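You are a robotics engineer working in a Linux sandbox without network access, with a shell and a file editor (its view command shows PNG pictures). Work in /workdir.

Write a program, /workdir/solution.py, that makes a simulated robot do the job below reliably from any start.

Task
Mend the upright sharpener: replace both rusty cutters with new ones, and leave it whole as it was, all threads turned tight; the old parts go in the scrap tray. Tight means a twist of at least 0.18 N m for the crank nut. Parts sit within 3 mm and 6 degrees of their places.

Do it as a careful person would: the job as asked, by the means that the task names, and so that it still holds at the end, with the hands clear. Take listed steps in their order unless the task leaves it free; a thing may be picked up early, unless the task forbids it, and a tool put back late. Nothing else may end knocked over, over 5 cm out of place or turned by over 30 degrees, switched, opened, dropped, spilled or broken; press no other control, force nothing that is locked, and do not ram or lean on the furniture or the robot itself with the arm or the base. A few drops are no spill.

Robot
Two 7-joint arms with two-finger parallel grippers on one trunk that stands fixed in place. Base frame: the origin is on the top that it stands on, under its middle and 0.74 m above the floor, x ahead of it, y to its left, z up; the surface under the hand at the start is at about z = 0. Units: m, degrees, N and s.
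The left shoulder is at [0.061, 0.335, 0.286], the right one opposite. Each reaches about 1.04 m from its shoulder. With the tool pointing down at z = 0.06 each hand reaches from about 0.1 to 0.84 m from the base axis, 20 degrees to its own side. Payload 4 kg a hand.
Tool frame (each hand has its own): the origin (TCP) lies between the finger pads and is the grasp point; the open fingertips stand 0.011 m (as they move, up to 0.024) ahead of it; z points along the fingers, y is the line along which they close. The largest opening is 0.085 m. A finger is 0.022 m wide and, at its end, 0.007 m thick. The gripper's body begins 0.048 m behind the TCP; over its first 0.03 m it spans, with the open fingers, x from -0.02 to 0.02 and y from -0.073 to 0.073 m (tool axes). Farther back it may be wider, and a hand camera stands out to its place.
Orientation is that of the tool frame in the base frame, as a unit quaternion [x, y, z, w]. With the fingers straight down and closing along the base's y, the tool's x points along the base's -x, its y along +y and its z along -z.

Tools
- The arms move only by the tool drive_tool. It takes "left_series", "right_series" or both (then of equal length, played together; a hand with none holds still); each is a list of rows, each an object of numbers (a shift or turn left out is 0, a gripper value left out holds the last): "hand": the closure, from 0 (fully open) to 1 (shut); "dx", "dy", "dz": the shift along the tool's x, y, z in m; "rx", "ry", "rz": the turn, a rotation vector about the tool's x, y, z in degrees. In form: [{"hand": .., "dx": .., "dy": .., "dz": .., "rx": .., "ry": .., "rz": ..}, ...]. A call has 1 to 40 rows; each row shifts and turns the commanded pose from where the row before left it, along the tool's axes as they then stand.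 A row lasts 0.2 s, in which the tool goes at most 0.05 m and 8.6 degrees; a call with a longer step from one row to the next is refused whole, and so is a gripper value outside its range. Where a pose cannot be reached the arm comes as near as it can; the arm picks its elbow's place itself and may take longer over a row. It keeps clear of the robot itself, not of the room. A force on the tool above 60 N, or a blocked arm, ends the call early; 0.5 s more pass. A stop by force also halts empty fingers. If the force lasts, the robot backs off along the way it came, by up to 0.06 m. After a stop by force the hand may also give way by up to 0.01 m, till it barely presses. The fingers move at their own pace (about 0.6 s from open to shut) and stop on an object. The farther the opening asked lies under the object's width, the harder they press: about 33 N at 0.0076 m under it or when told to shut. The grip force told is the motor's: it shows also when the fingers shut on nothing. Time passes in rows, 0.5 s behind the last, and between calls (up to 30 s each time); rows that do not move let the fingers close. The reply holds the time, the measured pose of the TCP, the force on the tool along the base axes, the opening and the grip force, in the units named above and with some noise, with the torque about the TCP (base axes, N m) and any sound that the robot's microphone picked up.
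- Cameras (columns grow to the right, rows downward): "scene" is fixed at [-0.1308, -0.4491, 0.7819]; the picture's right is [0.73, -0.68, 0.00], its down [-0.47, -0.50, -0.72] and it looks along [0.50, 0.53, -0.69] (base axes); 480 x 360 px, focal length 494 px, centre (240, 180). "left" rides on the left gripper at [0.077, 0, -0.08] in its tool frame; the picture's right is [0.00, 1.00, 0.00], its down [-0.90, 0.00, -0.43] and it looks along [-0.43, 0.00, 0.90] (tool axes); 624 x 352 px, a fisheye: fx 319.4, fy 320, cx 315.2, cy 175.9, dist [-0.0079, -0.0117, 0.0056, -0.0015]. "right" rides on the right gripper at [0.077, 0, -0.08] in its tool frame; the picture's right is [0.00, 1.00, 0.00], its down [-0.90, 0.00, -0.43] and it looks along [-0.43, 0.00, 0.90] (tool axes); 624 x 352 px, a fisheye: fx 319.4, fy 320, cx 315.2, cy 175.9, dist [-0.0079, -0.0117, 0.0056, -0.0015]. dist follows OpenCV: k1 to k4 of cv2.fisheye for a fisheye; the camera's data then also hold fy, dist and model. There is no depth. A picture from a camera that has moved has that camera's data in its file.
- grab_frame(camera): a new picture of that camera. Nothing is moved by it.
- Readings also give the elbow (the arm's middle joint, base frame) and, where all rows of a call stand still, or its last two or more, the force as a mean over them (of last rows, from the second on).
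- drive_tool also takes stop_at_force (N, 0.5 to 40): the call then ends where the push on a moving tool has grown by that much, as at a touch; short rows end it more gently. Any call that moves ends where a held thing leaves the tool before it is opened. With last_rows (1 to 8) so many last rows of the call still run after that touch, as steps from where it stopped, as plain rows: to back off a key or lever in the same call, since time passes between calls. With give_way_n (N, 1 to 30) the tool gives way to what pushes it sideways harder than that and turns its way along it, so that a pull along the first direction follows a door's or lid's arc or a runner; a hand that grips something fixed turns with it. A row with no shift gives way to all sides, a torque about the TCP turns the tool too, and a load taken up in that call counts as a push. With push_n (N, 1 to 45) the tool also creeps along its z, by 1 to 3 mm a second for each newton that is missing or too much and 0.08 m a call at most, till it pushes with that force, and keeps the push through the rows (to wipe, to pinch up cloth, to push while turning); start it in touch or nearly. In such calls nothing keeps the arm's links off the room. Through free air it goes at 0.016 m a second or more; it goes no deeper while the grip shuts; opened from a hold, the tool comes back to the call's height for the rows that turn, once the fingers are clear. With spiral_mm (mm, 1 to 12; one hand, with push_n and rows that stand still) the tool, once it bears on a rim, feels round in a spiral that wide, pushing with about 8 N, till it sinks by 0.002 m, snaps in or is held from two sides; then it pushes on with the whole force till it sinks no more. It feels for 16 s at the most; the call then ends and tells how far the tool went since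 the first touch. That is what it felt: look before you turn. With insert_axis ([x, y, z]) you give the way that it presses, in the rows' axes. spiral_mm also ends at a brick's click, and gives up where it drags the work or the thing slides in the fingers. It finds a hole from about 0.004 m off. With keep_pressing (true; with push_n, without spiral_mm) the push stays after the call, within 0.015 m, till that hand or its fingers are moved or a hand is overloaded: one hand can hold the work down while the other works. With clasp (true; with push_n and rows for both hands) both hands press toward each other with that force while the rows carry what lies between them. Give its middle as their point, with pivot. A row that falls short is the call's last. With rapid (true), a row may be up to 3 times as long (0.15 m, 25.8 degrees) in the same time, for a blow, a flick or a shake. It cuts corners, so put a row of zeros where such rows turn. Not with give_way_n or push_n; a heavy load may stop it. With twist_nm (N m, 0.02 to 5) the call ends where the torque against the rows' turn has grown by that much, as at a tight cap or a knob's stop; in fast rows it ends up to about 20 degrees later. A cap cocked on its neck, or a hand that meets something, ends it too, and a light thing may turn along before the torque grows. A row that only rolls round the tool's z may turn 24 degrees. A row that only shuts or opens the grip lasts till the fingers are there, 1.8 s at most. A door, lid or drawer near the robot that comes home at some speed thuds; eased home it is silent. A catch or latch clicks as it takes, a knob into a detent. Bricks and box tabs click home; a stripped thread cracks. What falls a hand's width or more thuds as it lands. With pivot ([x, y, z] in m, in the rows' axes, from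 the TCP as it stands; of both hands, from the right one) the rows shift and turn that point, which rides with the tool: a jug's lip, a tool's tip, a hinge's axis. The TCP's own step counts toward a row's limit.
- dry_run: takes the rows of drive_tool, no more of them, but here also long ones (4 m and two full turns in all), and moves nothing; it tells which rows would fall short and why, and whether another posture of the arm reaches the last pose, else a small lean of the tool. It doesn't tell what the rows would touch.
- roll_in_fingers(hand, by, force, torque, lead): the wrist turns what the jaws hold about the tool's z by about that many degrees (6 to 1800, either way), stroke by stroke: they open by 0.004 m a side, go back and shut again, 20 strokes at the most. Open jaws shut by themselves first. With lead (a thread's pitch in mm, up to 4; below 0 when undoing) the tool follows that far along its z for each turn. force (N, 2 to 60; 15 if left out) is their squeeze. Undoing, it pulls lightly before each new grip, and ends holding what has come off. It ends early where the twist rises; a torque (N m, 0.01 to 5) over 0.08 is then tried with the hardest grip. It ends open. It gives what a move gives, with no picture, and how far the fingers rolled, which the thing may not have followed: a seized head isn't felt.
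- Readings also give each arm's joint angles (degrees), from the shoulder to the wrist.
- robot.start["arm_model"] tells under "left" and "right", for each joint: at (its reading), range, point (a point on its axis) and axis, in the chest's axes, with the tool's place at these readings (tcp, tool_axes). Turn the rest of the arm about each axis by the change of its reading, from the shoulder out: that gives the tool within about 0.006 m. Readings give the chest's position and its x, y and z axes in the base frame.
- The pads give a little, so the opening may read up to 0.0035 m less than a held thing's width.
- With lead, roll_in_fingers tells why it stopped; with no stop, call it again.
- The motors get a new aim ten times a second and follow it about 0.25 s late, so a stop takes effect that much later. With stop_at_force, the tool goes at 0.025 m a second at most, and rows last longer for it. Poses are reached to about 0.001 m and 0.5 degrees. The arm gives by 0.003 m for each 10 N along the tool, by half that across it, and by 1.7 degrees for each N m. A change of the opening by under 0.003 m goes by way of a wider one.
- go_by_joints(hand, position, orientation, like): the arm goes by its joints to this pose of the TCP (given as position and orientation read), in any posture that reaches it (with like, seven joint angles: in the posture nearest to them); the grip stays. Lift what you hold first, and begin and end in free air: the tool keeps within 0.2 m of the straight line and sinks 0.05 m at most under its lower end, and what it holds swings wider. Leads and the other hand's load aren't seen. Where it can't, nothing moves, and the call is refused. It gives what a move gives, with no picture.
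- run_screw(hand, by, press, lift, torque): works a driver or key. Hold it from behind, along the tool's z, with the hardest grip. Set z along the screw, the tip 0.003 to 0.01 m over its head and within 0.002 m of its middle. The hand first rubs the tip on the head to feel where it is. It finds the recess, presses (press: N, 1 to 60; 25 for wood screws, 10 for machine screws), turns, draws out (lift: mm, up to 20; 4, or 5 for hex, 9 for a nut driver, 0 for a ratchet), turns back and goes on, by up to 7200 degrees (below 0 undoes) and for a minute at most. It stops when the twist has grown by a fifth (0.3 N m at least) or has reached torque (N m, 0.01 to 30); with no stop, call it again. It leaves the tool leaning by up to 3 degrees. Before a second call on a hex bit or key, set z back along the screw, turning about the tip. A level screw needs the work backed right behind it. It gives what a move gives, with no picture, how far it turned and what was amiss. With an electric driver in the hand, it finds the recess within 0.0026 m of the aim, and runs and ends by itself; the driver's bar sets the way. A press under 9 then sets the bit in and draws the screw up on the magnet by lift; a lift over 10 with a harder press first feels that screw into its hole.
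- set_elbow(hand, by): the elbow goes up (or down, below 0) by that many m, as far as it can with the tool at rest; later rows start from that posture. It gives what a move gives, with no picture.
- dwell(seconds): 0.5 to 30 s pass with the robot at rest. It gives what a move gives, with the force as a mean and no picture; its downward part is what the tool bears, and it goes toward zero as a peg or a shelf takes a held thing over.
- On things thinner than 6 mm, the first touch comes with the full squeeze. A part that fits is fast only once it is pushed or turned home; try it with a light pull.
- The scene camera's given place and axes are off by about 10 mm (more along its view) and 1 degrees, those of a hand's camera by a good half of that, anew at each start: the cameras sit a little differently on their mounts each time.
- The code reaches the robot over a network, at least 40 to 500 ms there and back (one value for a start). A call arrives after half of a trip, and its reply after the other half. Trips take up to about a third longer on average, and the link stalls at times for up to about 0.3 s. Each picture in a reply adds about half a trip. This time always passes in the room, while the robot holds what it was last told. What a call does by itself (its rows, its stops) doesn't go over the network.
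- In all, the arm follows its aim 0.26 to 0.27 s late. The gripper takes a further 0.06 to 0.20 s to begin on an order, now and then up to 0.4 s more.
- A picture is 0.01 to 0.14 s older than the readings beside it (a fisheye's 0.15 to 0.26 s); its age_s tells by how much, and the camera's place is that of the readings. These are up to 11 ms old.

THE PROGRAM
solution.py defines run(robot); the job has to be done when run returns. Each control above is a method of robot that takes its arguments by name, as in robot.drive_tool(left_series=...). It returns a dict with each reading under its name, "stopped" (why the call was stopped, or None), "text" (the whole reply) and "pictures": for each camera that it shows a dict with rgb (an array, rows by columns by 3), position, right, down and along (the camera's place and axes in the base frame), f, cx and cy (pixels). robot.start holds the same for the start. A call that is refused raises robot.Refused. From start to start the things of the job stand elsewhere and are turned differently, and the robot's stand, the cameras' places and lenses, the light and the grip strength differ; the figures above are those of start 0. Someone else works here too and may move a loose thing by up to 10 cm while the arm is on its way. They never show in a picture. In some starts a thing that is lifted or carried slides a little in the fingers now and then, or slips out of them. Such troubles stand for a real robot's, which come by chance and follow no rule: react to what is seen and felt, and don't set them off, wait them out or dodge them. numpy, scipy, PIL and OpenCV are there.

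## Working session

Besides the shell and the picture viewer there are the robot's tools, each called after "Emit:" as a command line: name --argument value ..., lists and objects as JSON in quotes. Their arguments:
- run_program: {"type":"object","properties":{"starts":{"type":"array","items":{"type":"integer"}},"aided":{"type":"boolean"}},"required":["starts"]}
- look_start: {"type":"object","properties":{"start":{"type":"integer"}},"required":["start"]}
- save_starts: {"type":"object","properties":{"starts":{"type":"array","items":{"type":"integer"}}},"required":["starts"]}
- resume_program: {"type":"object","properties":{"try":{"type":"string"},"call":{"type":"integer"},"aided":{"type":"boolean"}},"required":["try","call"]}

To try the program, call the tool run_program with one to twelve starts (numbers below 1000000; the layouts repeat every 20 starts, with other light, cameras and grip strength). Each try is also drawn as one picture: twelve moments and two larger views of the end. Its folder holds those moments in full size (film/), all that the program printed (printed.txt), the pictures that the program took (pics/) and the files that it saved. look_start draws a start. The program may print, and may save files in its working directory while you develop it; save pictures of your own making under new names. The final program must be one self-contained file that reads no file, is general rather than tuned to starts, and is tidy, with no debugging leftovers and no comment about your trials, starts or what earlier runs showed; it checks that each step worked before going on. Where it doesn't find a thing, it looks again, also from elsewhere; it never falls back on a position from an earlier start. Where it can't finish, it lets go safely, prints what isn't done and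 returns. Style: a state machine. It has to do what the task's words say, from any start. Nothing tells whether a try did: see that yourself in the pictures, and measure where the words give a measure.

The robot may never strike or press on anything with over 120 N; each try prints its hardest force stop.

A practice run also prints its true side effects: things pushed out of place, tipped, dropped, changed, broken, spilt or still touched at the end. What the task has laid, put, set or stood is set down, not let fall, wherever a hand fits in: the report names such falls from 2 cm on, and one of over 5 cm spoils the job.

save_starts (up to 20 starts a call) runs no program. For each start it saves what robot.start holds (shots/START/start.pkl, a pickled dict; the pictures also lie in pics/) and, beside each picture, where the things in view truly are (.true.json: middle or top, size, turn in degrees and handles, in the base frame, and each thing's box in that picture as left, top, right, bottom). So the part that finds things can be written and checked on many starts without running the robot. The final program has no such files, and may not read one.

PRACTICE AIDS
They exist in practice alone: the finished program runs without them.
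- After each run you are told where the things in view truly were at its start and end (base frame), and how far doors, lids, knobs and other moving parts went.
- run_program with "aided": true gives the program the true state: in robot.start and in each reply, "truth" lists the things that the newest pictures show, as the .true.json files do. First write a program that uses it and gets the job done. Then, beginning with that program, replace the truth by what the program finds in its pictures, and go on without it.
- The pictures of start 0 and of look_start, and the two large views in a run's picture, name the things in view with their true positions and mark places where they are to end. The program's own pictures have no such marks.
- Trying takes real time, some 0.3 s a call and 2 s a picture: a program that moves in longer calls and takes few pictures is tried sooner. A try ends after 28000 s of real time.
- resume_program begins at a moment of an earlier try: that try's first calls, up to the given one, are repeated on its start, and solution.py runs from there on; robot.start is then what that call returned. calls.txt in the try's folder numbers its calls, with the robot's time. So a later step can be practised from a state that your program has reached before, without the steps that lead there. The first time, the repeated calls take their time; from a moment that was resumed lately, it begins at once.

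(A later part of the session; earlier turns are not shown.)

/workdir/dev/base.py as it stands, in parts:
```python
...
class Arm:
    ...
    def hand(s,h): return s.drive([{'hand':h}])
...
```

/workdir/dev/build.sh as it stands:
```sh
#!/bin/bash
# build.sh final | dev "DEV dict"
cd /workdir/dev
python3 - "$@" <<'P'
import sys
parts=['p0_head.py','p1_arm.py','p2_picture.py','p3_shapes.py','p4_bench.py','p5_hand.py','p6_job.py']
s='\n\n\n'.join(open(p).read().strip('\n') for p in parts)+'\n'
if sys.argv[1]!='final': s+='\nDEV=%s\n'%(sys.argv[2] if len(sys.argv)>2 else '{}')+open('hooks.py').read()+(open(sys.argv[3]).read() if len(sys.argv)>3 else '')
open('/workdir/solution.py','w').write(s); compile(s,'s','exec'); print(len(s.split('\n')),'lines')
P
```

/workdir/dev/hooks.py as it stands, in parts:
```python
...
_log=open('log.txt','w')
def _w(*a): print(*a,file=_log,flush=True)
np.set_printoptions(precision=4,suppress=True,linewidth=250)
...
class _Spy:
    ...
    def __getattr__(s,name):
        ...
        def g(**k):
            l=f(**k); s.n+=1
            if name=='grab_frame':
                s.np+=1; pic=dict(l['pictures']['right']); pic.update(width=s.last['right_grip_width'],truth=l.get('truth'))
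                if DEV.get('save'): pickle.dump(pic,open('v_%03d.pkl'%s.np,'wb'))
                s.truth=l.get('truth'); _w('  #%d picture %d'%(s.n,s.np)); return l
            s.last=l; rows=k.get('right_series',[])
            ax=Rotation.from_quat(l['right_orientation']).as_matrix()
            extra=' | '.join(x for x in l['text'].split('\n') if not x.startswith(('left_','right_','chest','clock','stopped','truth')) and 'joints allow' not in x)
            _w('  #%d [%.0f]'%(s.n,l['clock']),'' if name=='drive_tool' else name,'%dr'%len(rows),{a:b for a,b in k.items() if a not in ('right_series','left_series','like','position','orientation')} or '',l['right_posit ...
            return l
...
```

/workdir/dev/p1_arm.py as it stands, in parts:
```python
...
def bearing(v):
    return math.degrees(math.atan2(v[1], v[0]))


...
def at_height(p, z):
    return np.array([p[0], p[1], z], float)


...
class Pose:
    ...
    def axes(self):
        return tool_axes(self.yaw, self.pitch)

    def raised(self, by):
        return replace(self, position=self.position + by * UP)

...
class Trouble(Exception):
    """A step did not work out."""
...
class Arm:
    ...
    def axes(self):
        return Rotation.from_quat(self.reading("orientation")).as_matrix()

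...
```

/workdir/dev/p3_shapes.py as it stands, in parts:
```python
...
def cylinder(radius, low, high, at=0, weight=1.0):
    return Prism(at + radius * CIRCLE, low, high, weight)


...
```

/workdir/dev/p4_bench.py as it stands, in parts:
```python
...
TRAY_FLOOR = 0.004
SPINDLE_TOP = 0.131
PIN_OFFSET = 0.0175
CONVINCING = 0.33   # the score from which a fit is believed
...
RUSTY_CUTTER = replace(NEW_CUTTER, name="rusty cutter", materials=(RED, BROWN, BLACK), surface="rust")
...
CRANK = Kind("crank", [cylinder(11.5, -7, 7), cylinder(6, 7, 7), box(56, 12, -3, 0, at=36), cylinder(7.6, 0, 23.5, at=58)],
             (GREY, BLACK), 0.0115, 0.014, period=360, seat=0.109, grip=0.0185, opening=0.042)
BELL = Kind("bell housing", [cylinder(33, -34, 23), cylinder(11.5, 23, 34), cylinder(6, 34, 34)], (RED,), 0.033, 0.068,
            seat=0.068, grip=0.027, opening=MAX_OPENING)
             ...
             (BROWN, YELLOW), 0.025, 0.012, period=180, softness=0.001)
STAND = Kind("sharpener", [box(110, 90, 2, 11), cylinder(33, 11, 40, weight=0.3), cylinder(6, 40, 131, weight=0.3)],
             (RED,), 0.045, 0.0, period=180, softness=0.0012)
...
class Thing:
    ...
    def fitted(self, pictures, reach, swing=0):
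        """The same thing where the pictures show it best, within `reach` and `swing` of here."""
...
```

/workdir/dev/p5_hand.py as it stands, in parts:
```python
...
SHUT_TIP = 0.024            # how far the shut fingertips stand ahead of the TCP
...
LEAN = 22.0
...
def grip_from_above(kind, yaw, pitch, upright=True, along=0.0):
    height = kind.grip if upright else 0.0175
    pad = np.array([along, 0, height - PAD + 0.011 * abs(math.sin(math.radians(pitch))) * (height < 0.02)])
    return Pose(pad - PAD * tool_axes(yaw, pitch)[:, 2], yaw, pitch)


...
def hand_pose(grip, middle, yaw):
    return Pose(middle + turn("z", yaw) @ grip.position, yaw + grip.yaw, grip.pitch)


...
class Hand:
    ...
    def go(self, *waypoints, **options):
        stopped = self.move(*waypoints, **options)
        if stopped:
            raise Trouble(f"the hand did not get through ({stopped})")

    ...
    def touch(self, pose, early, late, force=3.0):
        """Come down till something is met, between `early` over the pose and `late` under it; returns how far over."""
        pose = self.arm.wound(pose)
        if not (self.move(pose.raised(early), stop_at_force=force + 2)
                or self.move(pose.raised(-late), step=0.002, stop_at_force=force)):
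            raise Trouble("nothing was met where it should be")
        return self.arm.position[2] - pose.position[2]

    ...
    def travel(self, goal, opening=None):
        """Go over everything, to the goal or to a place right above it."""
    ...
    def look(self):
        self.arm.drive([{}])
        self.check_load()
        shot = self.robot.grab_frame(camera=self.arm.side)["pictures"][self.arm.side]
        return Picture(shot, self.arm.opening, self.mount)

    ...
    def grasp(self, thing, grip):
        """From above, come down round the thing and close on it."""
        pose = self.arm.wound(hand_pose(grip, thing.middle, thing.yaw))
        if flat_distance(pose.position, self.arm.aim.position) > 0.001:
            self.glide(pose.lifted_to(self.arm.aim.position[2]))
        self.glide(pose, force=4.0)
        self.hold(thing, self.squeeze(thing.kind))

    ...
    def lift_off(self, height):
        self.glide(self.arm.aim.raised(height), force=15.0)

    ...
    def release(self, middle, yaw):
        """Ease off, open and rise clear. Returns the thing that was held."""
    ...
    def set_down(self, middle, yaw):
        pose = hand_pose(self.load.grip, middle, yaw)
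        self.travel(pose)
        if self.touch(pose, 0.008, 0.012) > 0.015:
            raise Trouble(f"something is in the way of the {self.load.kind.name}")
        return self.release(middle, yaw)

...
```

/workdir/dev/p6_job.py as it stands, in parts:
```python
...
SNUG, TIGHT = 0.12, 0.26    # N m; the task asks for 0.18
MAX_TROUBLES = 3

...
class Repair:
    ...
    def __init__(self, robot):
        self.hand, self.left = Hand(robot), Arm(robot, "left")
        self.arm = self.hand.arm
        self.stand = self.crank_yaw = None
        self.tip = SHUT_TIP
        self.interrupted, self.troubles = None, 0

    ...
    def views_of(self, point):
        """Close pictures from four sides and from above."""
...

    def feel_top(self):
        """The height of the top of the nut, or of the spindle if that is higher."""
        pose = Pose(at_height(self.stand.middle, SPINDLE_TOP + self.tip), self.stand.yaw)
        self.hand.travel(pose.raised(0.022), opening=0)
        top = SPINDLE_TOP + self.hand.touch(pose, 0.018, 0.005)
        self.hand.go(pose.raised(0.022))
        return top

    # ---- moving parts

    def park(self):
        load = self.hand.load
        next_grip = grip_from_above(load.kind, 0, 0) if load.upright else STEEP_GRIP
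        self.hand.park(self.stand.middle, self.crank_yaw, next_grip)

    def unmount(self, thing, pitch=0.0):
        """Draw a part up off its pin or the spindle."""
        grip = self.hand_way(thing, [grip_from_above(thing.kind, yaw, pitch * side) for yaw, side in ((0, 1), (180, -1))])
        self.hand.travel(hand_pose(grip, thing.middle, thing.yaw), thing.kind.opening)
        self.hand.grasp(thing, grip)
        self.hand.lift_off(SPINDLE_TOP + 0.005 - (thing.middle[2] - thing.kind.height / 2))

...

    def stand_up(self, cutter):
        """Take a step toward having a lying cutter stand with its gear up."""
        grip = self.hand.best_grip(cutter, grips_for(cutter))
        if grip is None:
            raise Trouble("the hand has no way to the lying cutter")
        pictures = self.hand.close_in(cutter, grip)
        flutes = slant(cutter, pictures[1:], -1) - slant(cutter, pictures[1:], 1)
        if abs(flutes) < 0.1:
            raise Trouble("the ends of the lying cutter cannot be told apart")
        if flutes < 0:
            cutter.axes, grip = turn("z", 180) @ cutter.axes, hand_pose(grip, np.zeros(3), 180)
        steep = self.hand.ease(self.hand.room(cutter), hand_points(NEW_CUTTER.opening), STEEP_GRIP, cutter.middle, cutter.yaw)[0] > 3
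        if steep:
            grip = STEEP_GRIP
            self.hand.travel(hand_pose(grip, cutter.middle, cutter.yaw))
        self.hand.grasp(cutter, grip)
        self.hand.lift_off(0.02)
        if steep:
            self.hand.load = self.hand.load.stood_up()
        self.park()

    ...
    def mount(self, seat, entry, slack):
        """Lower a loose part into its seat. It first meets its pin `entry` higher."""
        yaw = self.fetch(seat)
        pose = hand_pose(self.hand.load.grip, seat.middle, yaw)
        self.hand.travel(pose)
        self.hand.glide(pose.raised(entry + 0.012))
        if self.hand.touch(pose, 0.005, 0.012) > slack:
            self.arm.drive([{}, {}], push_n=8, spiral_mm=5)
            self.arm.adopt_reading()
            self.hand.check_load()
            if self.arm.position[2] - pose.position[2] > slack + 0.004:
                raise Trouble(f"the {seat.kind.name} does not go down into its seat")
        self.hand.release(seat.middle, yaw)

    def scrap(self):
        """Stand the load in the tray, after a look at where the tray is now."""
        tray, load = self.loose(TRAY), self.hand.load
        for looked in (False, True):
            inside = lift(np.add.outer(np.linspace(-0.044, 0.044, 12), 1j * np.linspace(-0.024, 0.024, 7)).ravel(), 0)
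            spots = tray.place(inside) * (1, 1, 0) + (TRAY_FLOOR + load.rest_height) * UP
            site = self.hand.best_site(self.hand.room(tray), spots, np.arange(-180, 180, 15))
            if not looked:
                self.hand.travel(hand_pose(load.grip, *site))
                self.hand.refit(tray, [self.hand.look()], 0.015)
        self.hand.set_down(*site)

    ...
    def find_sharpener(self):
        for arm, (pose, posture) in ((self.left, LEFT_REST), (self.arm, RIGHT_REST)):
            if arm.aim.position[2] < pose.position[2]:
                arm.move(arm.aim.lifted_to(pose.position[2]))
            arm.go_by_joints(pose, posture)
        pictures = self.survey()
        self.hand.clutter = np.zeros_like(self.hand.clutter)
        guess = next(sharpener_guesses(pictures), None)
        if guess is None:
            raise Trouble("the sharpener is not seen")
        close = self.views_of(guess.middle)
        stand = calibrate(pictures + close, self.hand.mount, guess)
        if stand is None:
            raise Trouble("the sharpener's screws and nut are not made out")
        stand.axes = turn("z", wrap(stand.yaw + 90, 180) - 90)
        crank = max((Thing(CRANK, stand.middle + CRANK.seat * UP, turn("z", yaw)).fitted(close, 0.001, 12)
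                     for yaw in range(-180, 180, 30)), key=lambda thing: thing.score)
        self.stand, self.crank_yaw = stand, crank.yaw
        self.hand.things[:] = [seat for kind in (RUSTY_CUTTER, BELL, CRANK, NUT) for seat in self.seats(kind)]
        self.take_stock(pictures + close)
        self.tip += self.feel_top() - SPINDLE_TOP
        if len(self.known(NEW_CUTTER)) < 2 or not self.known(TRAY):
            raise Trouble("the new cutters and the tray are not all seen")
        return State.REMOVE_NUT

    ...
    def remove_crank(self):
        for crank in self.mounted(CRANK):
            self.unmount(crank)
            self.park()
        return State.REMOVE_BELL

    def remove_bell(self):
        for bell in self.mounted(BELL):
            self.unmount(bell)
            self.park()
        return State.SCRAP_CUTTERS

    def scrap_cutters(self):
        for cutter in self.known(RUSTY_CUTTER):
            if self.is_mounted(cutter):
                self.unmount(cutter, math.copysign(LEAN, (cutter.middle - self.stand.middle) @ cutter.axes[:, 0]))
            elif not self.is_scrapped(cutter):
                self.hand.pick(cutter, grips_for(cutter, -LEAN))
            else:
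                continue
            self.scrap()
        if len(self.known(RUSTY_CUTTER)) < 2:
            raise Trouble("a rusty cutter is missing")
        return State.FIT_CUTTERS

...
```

```bash
cd /workdir/dev; python3 - <<'E'
s=open('p6_job.py').read()
s=s.replace("        self.tip += self.feel_top() - SPINDLE_TOP\n","").replace("        self.tip = SHUT_TIP\n","")
a=s.index('    def feel_top'); b=s.index('    # ---- moving parts')
s=s[:a]+'''    def feel_top(self):
        """The height of the nut's top. Near home the spindle's tip is felt instead; that counts as home."""
        pose = Pose(at_height(self.stand.middle, NUT_HOME + SHUT_TIP), self.stand.yaw)
        self.hand.travel(pose.raised(0.022), opening=0)
        top = NUT_HOME + self.hand.touch(pose, 0.018, 0.005)
        self.hand.go(pose.raised(0.022))
        return top if top > SPINDLE_TIP + 0.0007 else NUT_HOME

    def confirm(self, thing):
        """See that a part is where it was just left."""
        seen = thing.fitted([self.hand.look()], 0.002, 8)
        _w('  confirm', thing.kind.name, round(seen.score, 2), np.round((seen.middle - thing.middle)[:2] * 1000, 1), round(seen.yaw, 1))

'''+s[b:]
s=s.replace('SPINDLE_TOP + 0.005 - (thing','SPINDLE_TIP + 0.003 - (thing').replace('SPINDLE_TOP','NUT_HOME')
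a=s.index('    def unmount'); b=s.index('    def stand_up')
s=s[:a]+'''    def unmount(self, thing, grip):
        """Draw a part up off its pin or the spindle."""
        self.hand.travel(hand_pose(grip, thing.middle, thing.yaw), thing.kind.opening)
        self.hand.grasp(thing, grip)
        self.hand.lift_off(SPINDLE_TIP + 0.003 - (thing.middle[2] - thing.kind.height / 2))

'''+s[b:]
s=s.replace("self.unmount(crank)","self.unmount(crank, grip_from_above(CRANK, 0, 0))").replace("self.unmount(bell)","self.unmount(bell, grip_from_above(BELL, 0, 0))")
s=s.replace("""                self.unmount(cutter, math.copysign(LEAN, (cutter.middle - self.stand.middle) @ cutter.axes[:, 0]))
""","""                self.unmount(cutter, grip_from_above(RUSTY_CUTTER, bearing(self.stand.middle - cutter.middle) - cutter.yaw, -LEAN))
""")
s=s.replace("        self.hand.release(seat.middle, yaw)","        self.confirm(self.hand.release(seat.middle, yaw))").replace("        self.hand.set_down(*site)","        self.confirm(self.hand.set_down(*site))")
s=s.replace("        if top > NUT_HOME + 0.002:\n            raise Trouble(\"the nut stands too high\")","        if top > NUT_HOME:\n            raise Trouble(\"the nut stands too high\")\n        self.views_of(self.stand.middle)")
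s=s.replace("MAX_TROUBLES = 3","MAX_TROUBLES = 5")
open('p6_job.py','w').write(s)
s=open('p4_bench.py').read()
s=s.replace("SPINDLE_TOP = 0.131\n","NUT_HOME = 0.131        # the height of the nut's top when it is tight\nSPINDLE_TIP = 0.133\n").replace('SPINDLE_TOP','NUT_HOME').replace("cylinder(6, 40, 131","cylinder(6, 40, 133")
open('p4_bench.py','w').write(s)
s=open('hooks.py').read()
s=s.replace("            s.last=l; rows","            pickle.dump((s.n,name,k,{a:b for a,b in l.items() if a!='pictures'}),_calls); _calls.flush()\n            s.last=l; rows").replace("def _w(*a)","_calls=open('calls.pkl','wb')\ndef _w(*a)")
open('hooks.py','w').write(s)
E
./build.sh dev "dict(save=1,)"
```

```text
1486 lines
```

Emit:
run_program --starts '[2,3,5,6,7,8,9,10,14,15,16,17]' --aided true

```text
start 2: the program ran to its end; ended at 954 s after 417 calls; force stops 0; side effects: none; picture: runs/019_start2/film.png
truly, at the start (base frame, m): new cutter middle [0.183, 0.246, 0.021], turned 118.0 degrees; new cutter middle [0.354, -0.048, 0.009], turned 4.0 degrees; bell housing middle [0.33, 0.03, 0.068], turned -90.0 degrees; crank middle [0.33, 0.003, 0.118], turned -90.0 degrees; crank nut middle [0.33, 0.03, 0.123], turned -90.0 degrees; scrap tray top [0.27, -0.215, 0.004], turned -90.0 degrees; leaflet middle [0.578, 0.084, 0.133], turned -79.0 degrees; scrap tray middle [0.27, -0.215, 0.015], turned -90.0 degrees; cutter board middle [0.27, 0.2, 0.012], turned -90.0 degrees; eraser plug middle [0.347, 0.373, 0.019], turned -90.0 degrees; eraser plug middle [0.389, 0.373, 0.019], turned -90.0 degrees; eraser plug middle [0.305, 0.373, 0.019], turned -90.0 degrees; eraser plug middle [0.263, 0.373, 0.019], turned -90.0 degrees
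truly, at the end (base frame, m): new cutter middle [0.33, 0.012, 0.061], turned 121.0 degrees; new cutter middle [0.33, 0.047, 0.061], turned 0.0 degrees; bell housing middle [0.33, 0.03, 0.068], turned -92.0 degrees; crank middle [0.33, 0.003, 0.118], turned -91.0 degrees; crank nut middle [0.33, 0.03, 0.123], turned 62.0 degrees; rusty cutter middle [0.294, -0.249, 0.025], turned 180.0 degrees; rusty cutter middle [0.296, -0.187, 0.025], turned -45.0 degrees; scrap tray top [0.27, -0.215, 0.004], turned -90.0 degrees; leaflet middle [0.589, 0.62, 0.133], turned -90.0 degrees; scrap tray middle [0.27, -0.215, 0.015], turned -90.0 degrees; cutter board middle [0.27, 0.2, 0.012], turned -90.0 degrees; leaflet middle [0.578, 0.084, 0.133], turned -79.0 degrees; ferrule middle [0.389, 0.417, 0.017], turned -90.0 degrees; ferrule middle [0.347, 0.417, 0.017], turned -90.0 degrees; jumbo pencil middle [0.389, 0.84, 0.077], turned -40.0 degrees; jumbo pencil middle [0.347, 0.84, 0.077], turned -90.0 degrees
Trouble while fitting and tightening the crank nut: the nut does not catch the thread
The sharpener is mended.
clock 954 real 1399 calls 417 troubles 1

start 3: the program ran to its end; ended at 699 s after 331 calls; force stops 0; side effects: none; picture: runs/019_start3/film.png
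truly, at the start (base frame, m): new cutter middle [0.306, 0.215, 0.021], turned -146.0 degrees; new cutter middle [0.236, 0.189, 0.021], turned -109.0 degrees; bell housing middle [0.33, -0.07, 0.068], turned -90.0 degrees; crank middle [0.33, -0.097, 0.118], turned -90.0 degrees; crank nut middle [0.33, -0.07, 0.123], turned -90.0 degrees; scrap tray top [0.27, -0.315, 0.004], turned -90.0 degrees; cutter board middle [0.27, 0.1, 0.012], turned -90.0 degrees; leaflet middle [0.606, -0.006, 0.133], turned -90.0 degrees; scrap tray middle [0.27, -0.315, 0.015], turned -90.0 degrees; eraser plug middle [0.389, 0.273, 0.019], turned -90.0 degrees; eraser plug middle [0.347, 0.273, 0.019], turned -90.0 degrees; eraser plug middle [0.305, 0.273, 0.019], turned -90.0 degrees; eraser plug middle [0.263, 0.273, 0.019], turned -90.0 degrees; ferrule middle [0.389, 0.317, 0.017], turned -90.0 degrees; ferrule middle [0.347, 0.317, 0.017], turned -90.0 degrees; tip board middle [0.305, 0.295, 0.006], turned -90.0 degrees
truly, at the end (base frame, m): new cutter middle [0.33, -0.087, 0.061], turned 19.0 degrees; new cutter middle [0.33, -0.053, 0.061], turned -154.0 degrees; bell housing middle [0.33, -0.07, 0.068], turned -90.0 degrees; crank middle [0.331, -0.097, 0.117], turned -88.0 degrees; crank nut middle [0.33, -0.07, 0.123], turned 82.0 degrees; rusty cutter middle [0.295, -0.361, 0.025], turned -45.0 degrees; scrap tray top [0.27, -0.315, 0.004], turned -90.0 degrees; jumbo pencil middle [0.389, 0.74, 0.077], turned -40.0 degrees; jumbo pencil middle [0.347, 0.74, 0.077], turned -90.0 degrees; leaflet middle [0.589, 0.52, 0.133], turned -90.0 degrees; jumbo pencil middle [0.305, 0.74, 0.077], turned 10.0 degrees; jumbo pencil middle [0.263, 0.74, 0.077], turned -15.0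 degrees; scrap tray middle [0.27, -0.315, 0.015], turned -90.0 degrees; cutter board middle [0.27, 0.1, 0.012], turned -90.0 degrees; jumbo pencil middle [0.221, 0.74, 0.077], turned -65.0 degrees; jumbo pencil block middle [0.305, 0.74, 0.016], turned -90.0 degrees
The sharpener is mended.
clock 698 real 1056 calls 331 troubles 0

start 5: the program ran to its end; ended at 760 s after 427 calls; force stops 0; side effects: none; picture: runs/019_start5/film.png
truly, at the start (base frame, m): new cutter middle [0.178, 0.077, 0.021], turned 135.0 degrees; new cutter middle [0.323, 0.163, 0.021], turned -49.0 degrees; bell housing middle [0.28, 0.03, 0.068], turned -90.0 degrees; crank middle [0.28, 0.003, 0.118], turned -90.0 degrees; crank nut middle [0.28, 0.03, 0.123], turned -90.0 degrees; scrap tray top [0.22, -0.215, 0.004], turned -90.0 degrees; leaflet middle [0.544, 0.087, 0.133], turned -83.0 degrees; scrap tray middle [0.22, -0.215, 0.015], turned -90.0 degrees; cutter board middle [0.22, 0.2, 0.012], turned -90.0 degrees
truly, at the end (base frame, m): new cutter middle [0.28, 0.012, 0.061], turned 55.0 degrees; new cutter middle [0.28, 0.047, 0.061], turned -109.0 degrees; bell housing middle [0.28, 0.03, 0.068], turned -90.0 degrees; crank middle [0.409, -0.085, 0.016], turned -85.0 degrees; crank nut middle [0.156, -0.025, 0.008], turned 75.0 degrees; rusty cutter middle [0.245, -0.259, 0.025], turned -166.0 degrees; scrap tray top [0.22, -0.215, 0.004], turned -90.0 degrees; scrap tray middle [0.22, -0.215, 0.015], turned -90.0 degrees; cutter board middle [0.22, 0.2, 0.012], turned -90.0 degrees; leaflet middle [0.539, 0.62, 0.133], turned -90.0 degrees; leaflet middle [0.544, 0.087, 0.133], turned -83.0 degrees; ferrule middle [0.339, 0.417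, 0.017], turned -90.0 degrees; jumbo pencil middle [0.339, 0.84, 0.077], turned -40.0 degrees; ferrule middle [0.297, 0.417, 0.017], turned -90.0 degrees; jumbo pencil middle [0.297, 0.84, 0.077], turned -90.0 degrees; eraser plug middle [0.339, 0.373, 0.019], turned -90.0 degrees
Trouble while fitting the crank: the crank is not seen where it was
Trouble while fitting the crank: the hand has no way to the crank
Trouble while fitting the crank: the hand has no way to the crank
Trouble while fitting the crank: the hand has no way to the crank
Trouble while fitting the crank: the hand has no way to the crank
Trouble while fitting the crank: the hand has no way to the crank
Not done: fitting the crank; fitting and tightening the crank nut; the last check
clock 760 real 1262 calls 427 troubles 6

start 6: the program ran to its end; ended at 694 s after 326 calls; force stops 0; side effects: none; picture: runs/019_start6/film.png
truly, at the start (base frame, m): new cutter middle [0.251, 0.194, 0.021], turned 47.0 degrees; new cutter middle [0.175, 0.082, 0.021], turned 33.0 degrees; bell housing middle [0.28, -0.02, 0.068], turned -90.0 degrees; crank middle [0.28, -0.047, 0.118], turned -90.0 degrees; crank nut middle [0.28, -0.02, 0.123], turned -90.0 degrees; scrap tray top [0.22, -0.265, 0.004], turned -90.0 degrees; leaflet middle [0.556, -0.082, 0.133], turned -89.0 degrees; cutter board middle [0.217, 0.174, 0.012], turned -59.0 degrees; scrap tray middle [0.22, -0.265, 0.015], turned -90.0 degrees; eraser plug middle [0.339, 0.323, 0.019], turned -90.0 degrees; eraser plug middle [0.297, 0.323, 0.019], turned -90.0 degrees; eraser plug middle [0.255, 0.323, 0.019], turned -90.0 degrees; eraser plug middle [0.213, 0.323, 0.019], turned -90.0 degrees; ferrule middle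 [0.339, 0.367, 0.017], turned -90.0 degrees; ferrule middle [0.297, 0.367, 0.017], turned -90.0 degrees; tip board middle [0.255, 0.345, 0.006], turned -90.0 degrees
truly, at the end (base frame, m): new cutter middle [0.28, -0.002, 0.061], turned -27.0 degrees; new cutter middle [0.28, -0.037, 0.061], turned 10.0 degrees; bell housing middle [0.28, -0.02, 0.068], turned -94.0 degrees; crank middle [0.28, -0.047, 0.117], turned -91.0 degrees; crank nut middle [0.28, -0.02, 0.123], turned 62.0 degrees; rusty cutter middle [0.202, -0.261, 0.025], turned -150.0 degrees; rusty cutter middle [0.245, -0.237, 0.025], turned 0.0 degrees; scrap tray top [0.22, -0.265, 0.004], turned -90.0 degrees; leaflet middle [0.539, 0.57, 0.133], turned -90.0 degrees; jumbo pencil middle [0.339, 0.79, 0.077], turned -40.0 degrees; scrap tray middle [0.22, -0.265, 0.015], turned -90.0 degrees; jumbo pencil middle [0.297, 0.79, 0.077], turned -90.0 degrees; leaflet middle [0.556, -0.082, 0.133], turned -89.0 degrees; jumbo pencil middle [0.255, 0.79, 0.077], turned 10.0 degrees; cutter board middle [0.217, 0.174, 0.012], turned -59.0 degrees; jumbo pencil middle [0.213, 0.79, 0.077], turned -15.0 degrees
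The sharpener is mended.
clock 694 real 1140 calls 326 troubles 0

start 7: the program ran to its end; ended at 649 s after 327 calls; force stops 0; side effects: none; picture: runs/019_start7/film.png
truly, at the start (base frame, m): new cutter middle [0.162, 0.013, 0.021], turned 47.0 degrees; new cutter middle [0.184, -0.101, 0.021], turned 41.0 degrees; bell housing middle [0.28, -0.07, 0.068], turned -90.0 degrees; crank middle [0.28, -0.097, 0.118], turned -90.0 degrees; crank nut middle [0.28, -0.07, 0.123], turned -90.0 degrees; scrap tray top [0.22, -0.315, 0.004], turned -90.0 degrees; leaflet middle [0.504, -0.106, 0.133], turned -83.0 degrees; scrap tray middle [0.22, -0.315, 0.015], turned -90.0 degrees
truly, at the end (base frame, m): new cutter middle [0.28, -0.052, 0.061], turned -27.0 degrees; new cutter middle [0.28, -0.088, 0.061], turned -52.0 degrees; bell housing middle [0.28, -0.07, 0.068], turned -90.0 degrees; crank middle [0.281, -0.097, 0.117], turned -89.0 degrees; crank nut middle [0.28, -0.07, 0.123], turned 63.0 degrees; rusty cutter middle [0.245, -0.341, 0.025], turned 180.0 degrees; rusty cutter middle [0.245, -0.272, 0.025], turned 15.0 degrees; scrap tray top [0.22, -0.315, 0.004], turned -90.0 degrees; leaflet middle [0.539, 0.52, 0.133], turned -90.0 degrees; leaflet middle [0.504, -0.106, 0.133], turned -83.0 degrees; scrap tray middle [0.22, -0.315, 0.015], turned -90.0 degrees; cutter board middle [0.22, 0.1, 0.012], turned -90.0 degrees; jumbo pencil block middle [0.255, 0.74, 0.016], turned -90.0 degrees; ferrule middle [0.339, 0.317, 0.017], turned -90.0 degrees; ferrule middle [0.297, 0.317, 0.017], turned -90.0 degrees; ferrule middle [0.255, 0.317, 0.017], turned -90.0 degrees
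The sharpener is mended.
clock 649 real 1080 calls 327 troubles 0

start 8: the program ran to its end; ended at 751 s after 333 calls; force stops 0; side effects: none; picture: runs/019_start8/film.png
truly, at the start (base frame, m): new cutter middle [0.318, 0.096, 0.021], turned -136.0 degrees; new cutter middle [0.34, -0.273, 0.021], turned 105.0 degrees; bell housing middle [0.33, -0.17, 0.068], turned -90.0 degrees; crank middle [0.33, -0.197, 0.118], turned -90.0 degrees; crank nut middle [0.33, -0.17, 0.123], turned -90.0 degrees; scrap tray top [0.27, -0.415, 0.004], turned -90.0 degrees; leaflet middle [0.512, -0.299, 0.133], turned -92.0 degrees; eraser plug middle [0.389, 0.173, 0.019], turned -90.0 degrees; eraser plug middle [0.347, 0.173, 0.019], turned -90.0 degrees; cutter board middle [0.27, 0.0, 0.012], turned -90.0 degrees; ferrule middle [0.389, 0.217, 0.017], turned -90.0 degrees; scrap tray middle [0.27, -0.415, 0.015], turned -90.0 degrees; eraser plug middle [0.305, 0.173, 0.019], turned -90.0 degrees; ferrule middle [0.347, 0.217, 0.017], turned -90.0 degrees
truly, at the end (base frame, m): new cutter middle [0.33, -0.187, 0.061], turned -1.0 degrees; new cutter middle [0.33, -0.153, 0.061], turned 57.0 degrees; bell housing middle [0.329, -0.17, 0.068], turned -91.0 degrees; crank middle [0.33, -0.197, 0.117], turned -89.0 degrees; crank nut middle [0.33, -0.17, 0.123], turned 91.0 degrees; rusty cutter middle [0.248, -0.45, 0.025], turned -180.0 degrees; rusty cutter middle [0.294, -0.46, 0.025], turned -90.0 degrees; scrap tray top [0.27, -0.415, 0.004], turned -90.0 degrees; jumbo pencil middle [0.389, 0.64, 0.077], turned -40.0 degrees; leaflet middle [0.512, -0.299, 0.133], turned -92.0 degrees; jumbo pencil block middle [0.305,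 0.64, 0.016], turned -90.0 degrees; scrap tray middle [0.27, -0.415, 0.015], turned -90.0 degrees; leaflet middle [0.589, 0.42, 0.133], turned -90.0 degrees; cutter board middle [0.27, 0.0, 0.012], turned -90.0 degrees
The sharpener is mended.
clock 751 real 1141 calls 333 troubles 0

start 9: the program ran to its end; ended at 763 s after 367 calls; force stops 0; side effects: none; picture: runs/019_start9/film.png
truly, at the start (base frame, m): new cutter middle [0.18, -0.097, 0.021], turned 76.0 degrees; new cutter middle [0.173, 0.006, 0.009], turned 3.0 degrees; bell housing middle [0.28, -0.07, 0.068], turned -90.0 degrees; crank middle [0.28, -0.097, 0.118], turned -90.0 degrees; crank nut middle [0.28, -0.07, 0.123], turned -90.0 degrees; scrap tray top [0.22, -0.315, 0.004], turned -90.0 degrees; leaflet middle [0.475, -0.164, 0.133], turned -84.0 degrees; eraser plug middle [0.339, 0.273, 0.019], turned -90.0 degrees; scrap tray middle [0.22, -0.315, 0.015], turned -90.0 degrees
truly, at the end (base frame, m): new cutter middle [0.28, -0.088, 0.061], turned -15.0 degrees; new cutter middle [0.28, -0.053, 0.061], turned 35.0 degrees; bell housing middle [0.28, -0.07, 0.068], turned -90.0 degrees; crank middle [0.28, -0.097, 0.118], turned -90.0 degrees; crank nut middle [0.28, -0.07, 0.123], turned 62.0 degrees; rusty cutter middle [0.244, -0.359, 0.025], turned -180.0 degrees; rusty cutter middle [0.246, -0.272, 0.025], turned 0.0 degrees; scrap tray top [0.22, -0.315, 0.004], turned -90.0 degrees; leaflet middle [0.539, 0.52, 0.133], turned -90.0 degrees; leaflet middle [0.475, -0.164, 0.133], turned -84.0 degrees; scrap tray middle [0.22, -0.315, 0.015], turned -90.0 degrees; cutter board middle [0.147, 0.08, 0.012], turned -84.0 degrees; jumbo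 pencil block middle [0.255, 0.74, 0.016], turned -90.0 degrees; ferrule middle [0.339, 0.317, 0.017], turned -90.0 degrees; ferrule middle [0.297, 0.317, 0.017], turned -90.0 degrees; ferrule middle [0.255, 0.317, 0.017], turned -90.0 degrees
The sharpener is mended.
clock 763 real 1171 calls 367 troubles 0

start 10: the program ran to its end; ended at 782 s after 379 calls; force stops 0; side effects: none; picture: runs/019_start10/film.png
truly, at the start (base frame, m): new cutter middle [0.384, 0.143, 0.021], turned -11.0 degrees; new cutter middle [0.422, 0.026, 0.021], turned -13.0 degrees; bell housing middle [0.33, 0.08, 0.068], turned -90.0 degrees; crank middle [0.33, 0.053, 0.118], turned -90.0 degrees; crank nut middle [0.33, 0.08, 0.123], turned -90.0 degrees; scrap tray top [0.27, -0.165, 0.004], turned -90.0 degrees; cutter board middle [0.27, 0.25, 0.012], turned -90.0 degrees; eraser plug middle [0.389, 0.423, 0.019], turned -90.0 degrees; eraser plug middle [0.347, 0.423, 0.019], turned -90.0 degrees; eraser plug middle [0.305, 0.423, 0.019], turned -90.0 degrees; eraser plug middle [0.263, 0.423, 0.019], turned -90.0 degrees; ferrule middle [0.389, 0.467, 0.017], turned -90.0 degrees; ferrule middle [0.347, 0.467, 0.017], turned -90.0 degrees; tip board middle [0.305, 0.445, 0.006], turned -90.0 degrees; ferrule middle [0.305, 0.467, 0.017], turned -90.0 degrees; eraser plug middle [0.221, 0.423, 0.019], turned -90.0 degrees
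truly, at the end (base frame, m): new cutter middle [0.33, 0.097, 0.061], turned -21.0 degrees; new cutter middle [0.33, 0.063, 0.061], turned -23.0 degrees; bell housing middle [0.33, 0.08, 0.068], turned -90.0 degrees; crank middle [0.33, 0.053, 0.117], turned -91.0 degrees; crank nut middle [0.33, 0.08, 0.123], turned 63.0 degrees; rusty cutter middle [0.293, -0.169, 0.025], turned -45.0 degrees; scrap tray top [0.27, -0.165, 0.004], turned -90.0 degrees; leaflet middle [0.589, 0.67, 0.133], turned -90.0 degrees; ferrule middle [0.389, 0.467, 0.017], turned -90.0 degrees; ferrule middle [0.347, 0.467, 0.017], turned -90.0 degrees; scrap tray middle [0.27, -0.165, 0.015], turned -90.0 degrees; cutter board middle [0.27, 0.25, 0.012], turned -90.0 degrees; ferrule middle [0.305, 0.467, 0.017], turned -90.0 degrees; leaflet middle [0.588, -0.021, 0.133], turned -91.0 degrees; eraser plug middle [0.389, 0.423, 0.019], turned -90.0 degrees; eraser plug middle [0.347, 0.423, 0.019], turned -90.0 degrees
Trouble while fitting and tightening the crank nut: the nut does not catch the thread
The sharpener is mended.
clock 782 real 1265 calls 379 troubles 1

start 14: the program ran to its end; ended at 741 s after 365 calls; force stops 0; side effects: none; picture: runs/019_start14/film.png
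truly, at the start (base frame, m): new cutter middle [0.296, 0.061, 0.009], turned -175.0 degrees; new cutter middle [0.356, 0.18, 0.021], turned -165.0 degrees; bell housing middle [0.33, -0.02, 0.068], turned -90.0 degrees; crank middle [0.33, -0.047, 0.118], turned -90.0 degrees; crank nut middle [0.33, -0.02, 0.123], turned -90.0 degrees; scrap tray top [0.27, -0.265, 0.004], turned -90.0 degrees; scrap tray middle [0.27, -0.265, 0.015], turned -90.0 degrees; leaflet middle [0.566, 0.018, 0.133], turned -73.0 degrees; cutter board middle [0.27, 0.15, 0.012], turned -90.0 degrees
truly, at the end (base frame, m): new cutter middle [0.33, -0.002, 0.061], turned -38.0 degrees; new cutter middle [0.33, -0.037, 0.061], turned 134.0 degrees; bell housing middle [0.33, -0.02, 0.068], turned -89.0 degrees; crank middle [0.329, -0.047, 0.118], turned -92.0 degrees; crank nut middle [0.33, -0.02, 0.123], turned 63.0 degrees; rusty cutter middle [0.248, -0.237, 0.025], turned -180.0 degrees; rusty cutter middle [0.294, -0.294, 0.025], turned -45.0 degrees; scrap tray top [0.27, -0.265, 0.004], turned -90.0 degrees; leaflet middle [0.589, 0.57, 0.133], turned -90.0 degrees; jumbo pencil middle [0.389, 0.79, 0.077], turned -40.0 degrees; jumbo pencil middle [0.347, 0.79, 0.077], turned -90.0 degrees; leaflet middle [0.566, 0.018, 0.133], turned -73.0 degrees; scrap tray middle [0.27, -0.265, 0.015], turned -90.0 degrees; jumbo pencil middle [0.305, 0.79, 0.077], turned 10.0 degrees; cutter board middle [0.27, 0.15, 0.012], turned -90.0 degrees; jumbo pencil middle [0.263, 0.79, 0.077], turned -15.0 degrees
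The sharpener is mended.
clock 741 real 1169 calls 365 troubles 0

start 15: the program ran to its end; ended at 795 s after 431 calls; force stops 0; side effects: none; picture: runs/019_start15/film.png
truly, at the start (base frame, m): new cutter middle [0.257, 0.182, 0.033], turned 21.0 degrees; new cutter middle [0.331, 0.19, 0.021], turned -121.0 degrees; bell housing middle [0.33, -0.02, 0.068], turned -90.0 degrees; crank middle [0.33, -0.047, 0.118], turned -90.0 degrees; crank nut middle [0.33, -0.02, 0.123], turned -90.0 degrees; scrap tray top [0.27, -0.265, 0.004], turned -90.0 degrees; leaflet middle [0.598, -0.037, 0.133], turned -82.0 degrees; eraser plug middle [0.389, 0.323, 0.019], turned -90.0 degrees; ferrule middle [0.389, 0.367, 0.017], turned -90.0 degrees; eraser plug middle [0.347, 0.323, 0.019], turned -90.0 degrees; ferrule middle [0.347, 0.367, 0.017], turned -90.0 degrees; eraser plug middle [0.305, 0.323, 0.019], turned -90.0 degrees; ferrule middle [0.305, 0.367, 0.017], turned -90.0 degrees; tip board middle [0.305, 0.345, 0.006], turned -90.0 degrees; scrap tray middle [0.27, -0.265, 0.015], turned -90.0 degrees; eraser plug middle [0.263, 0.323, 0.019], turned -90.0 degrees
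truly, at the end (base frame, m): new cutter middle [0.33, -0.002, 0.061], turned -54.0 degrees; new cutter middle [0.33, -0.037, 0.061], turned 164.0 degrees; bell housing middle [0.33, -0.02, 0.068], turned -96.0 degrees; crank middle [0.361, -0.092, 0.015], turned -81.0 degrees; crank nut middle [0.204, 0.024, 0.008], turned 76.0 degrees; rusty cutter middle [0.296, -0.231, 0.025], turned 180.0 degrees; rusty cutter middle [0.294, -0.295, 0.025], turned -30.0 degrees; scrap tray top [0.27, -0.265, 0.004], turned -90.0 degrees; scrap tray middle [0.27, -0.265, 0.015], turned -90.0 degrees; cutter board middle [0.239, 0.188, 0.012], turned -116.0 degrees; leaflet middle [0.598, -0.037, 0.133], turned -82.0 degrees; leaflet middle [0.589, 0.57, 0.133], turned -90.0 degrees; jumbo pencil middle [0.389, 0.79, 0.077], turned -40.0 degrees; jumbo pencil middle [0.347, 0.79, 0.077], turned -90.0 degrees; jumbo pencil middle [0.305, 0.79, 0.077], turned 10.0 degrees; jumbo pencil middle [0.263, 0.79, 0.077], turned -15.0 degrees
Trouble while fitting the crank: the crank slipped from the fingers
Trouble while fitting the crank: no crank was found
Trouble while fitting the crank: no crank was found
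Trouble while fitting the crank: no crank was found
Trouble while fitting the crank: no crank was found
Trouble while fitting the crank: no crank was found
Not done: fitting the crank; fitting and tightening the crank nut; the last check
clock 795 real 1219 calls 431 troubles 6

start 16: the program ran to its end; ended at 679 s after 330 calls; force stops 0; side effects: none; picture: runs/019_start16/film.png
truly, at the start (base frame, m): new cutter middle [0.248, -0.038, 0.021], turned -84.0 degrees; new cutter middle [0.274, 0.134, 0.021], turned -17.0 degrees; bell housing middle [0.28, -0.12, 0.068], turned -90.0 degrees; crank middle [0.28, -0.147, 0.118], turned -90.0 degrees; crank nut middle [0.28, -0.12, 0.123], turned -90.0 degrees; scrap tray top [0.22, -0.365, 0.004], turned -90.0 degrees; leaflet middle [0.523, -0.058, 0.133], turned -96.0 degrees; scrap tray middle [0.22, -0.365, 0.015], turned -90.0 degrees; eraser plug middle [0.339, 0.223, 0.019], turned -90.0 degrees; eraser plug middle [0.297, 0.223, 0.019], turned -90.0 degrees; cutter board middle [0.22, 0.05, 0.012], turned -90.0 degrees; ferrule middle [0.339, 0.267, 0.017], turned -90.0 degrees
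truly, at the end (base frame, m): new cutter middle [0.28, -0.138, 0.061], turned -144.0 degrees; new cutter middle [0.28, -0.103, 0.061], turned -91.0 degrees; bell housing middle [0.28, -0.121, 0.068], turned -90.0 degrees; crank middle [0.28, -0.147, 0.117], turned -89.0 degrees; crank nut middle [0.28, -0.12, 0.123], turned 79.0 degrees; rusty cutter middle [0.243, -0.322, 0.025], turned -150.0 degrees; rusty cutter middle [0.245, -0.408, 0.025], turned -15.0 degrees; scrap tray top [0.22, -0.365, 0.004], turned -90.0 degrees; jumbo pencil middle [0.339, 0.69, 0.077], turned -40.0 degrees; jumbo pencil middle [0.297, 0.69, 0.077], turned -90.0 degrees; leaflet middle [0.539, 0.47, 0.133], turned -90.0 degrees; jumbo pencil middle [0.255, 0.69, 0.077], turned 10.0 degrees; scrap tray middle [0.22, -0.365, 0.015], turned -90.0 degrees; leaflet middle [0.523, -0.058, 0.133], turned -96.0 degrees; cutter board middle [0.22, 0.05, 0.012], turned -90.0 degrees; jumbo pencil block middle [0.255, 0.69, 0.016], turned -90.0 degrees
The sharpener is mended.
clock 679 real 1025 calls 330 troubles 0

start 17: the program ran to its end; ended at 813 s after 372 calls; force stops 0; side effects: none; picture: runs/019_start17/film.png
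truly, at the start (base frame, m): new cutter middle [0.266, 0.025, 0.009], turned -74.0 degrees; new cutter middle [0.341, 0.03, 0.021], turned 120.0 degrees; bell housing middle [0.33, -0.17, 0.068], turned -90.0 degrees; crank middle [0.33, -0.197, 0.118], turned -90.0 degrees; crank nut middle [0.33, -0.17, 0.123], turned -90.0 degrees; scrap tray top [0.218, -0.184, 0.004], turned -95.0 degrees; leaflet middle [0.551, -0.298, 0.133], turned -98.0 degrees; eraser plug middle [0.389, 0.173, 0.019], turned -90.0 degrees; eraser plug middle [0.347, 0.173, 0.019], turned -90.0 degrees; ferrule middle [0.389, 0.217, 0.017], turned -90.0 degrees; eraser plug middle [0.305, 0.173, 0.019], turned -90.0 degrees; ferrule middle [0.347, 0.217, 0.017], turned -90.0 degrees; cutter board middle [0.223, 0.004, 0.012], turned -79.0 degrees
truly, at the end (base frame, m): new cutter middle [0.33, -0.152, 0.061], turned -107.0 degrees; new cutter middle [0.33, -0.187, 0.061], turned 57.0 degrees; bell housing middle [0.33, -0.17, 0.068], turned -91.0 degrees; crank middle [0.328, -0.197, 0.117], turned -94.0 degrees; crank nut middle [0.33, -0.17, 0.123], turned 90.0 degrees; rusty cutter middle [0.231, -0.14, 0.025], turned -120.0 degrees; rusty cutter middle [0.197, -0.171, 0.025], turned 44.0 degrees; scrap tray top [0.218, -0.184, 0.004], turned -95.0 degrees; scrap tray middle [0.218, -0.184, 0.015], turned -95.0 degrees; leaflet middle [0.561, -0.306, 0.133], turned -100.0 degrees; jumbo pencil block middle [0.305, 0.64, 0.016], turned -90.0 degrees; leaflet middle [0.589, 0.42, 0.133], turned -90.0 degrees; cutter board middle [0.223, 0.004, 0.012], turned -79.0 degrees
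The sharpener is mended.
clock 813 real 1228 calls 372 troubles 0
```

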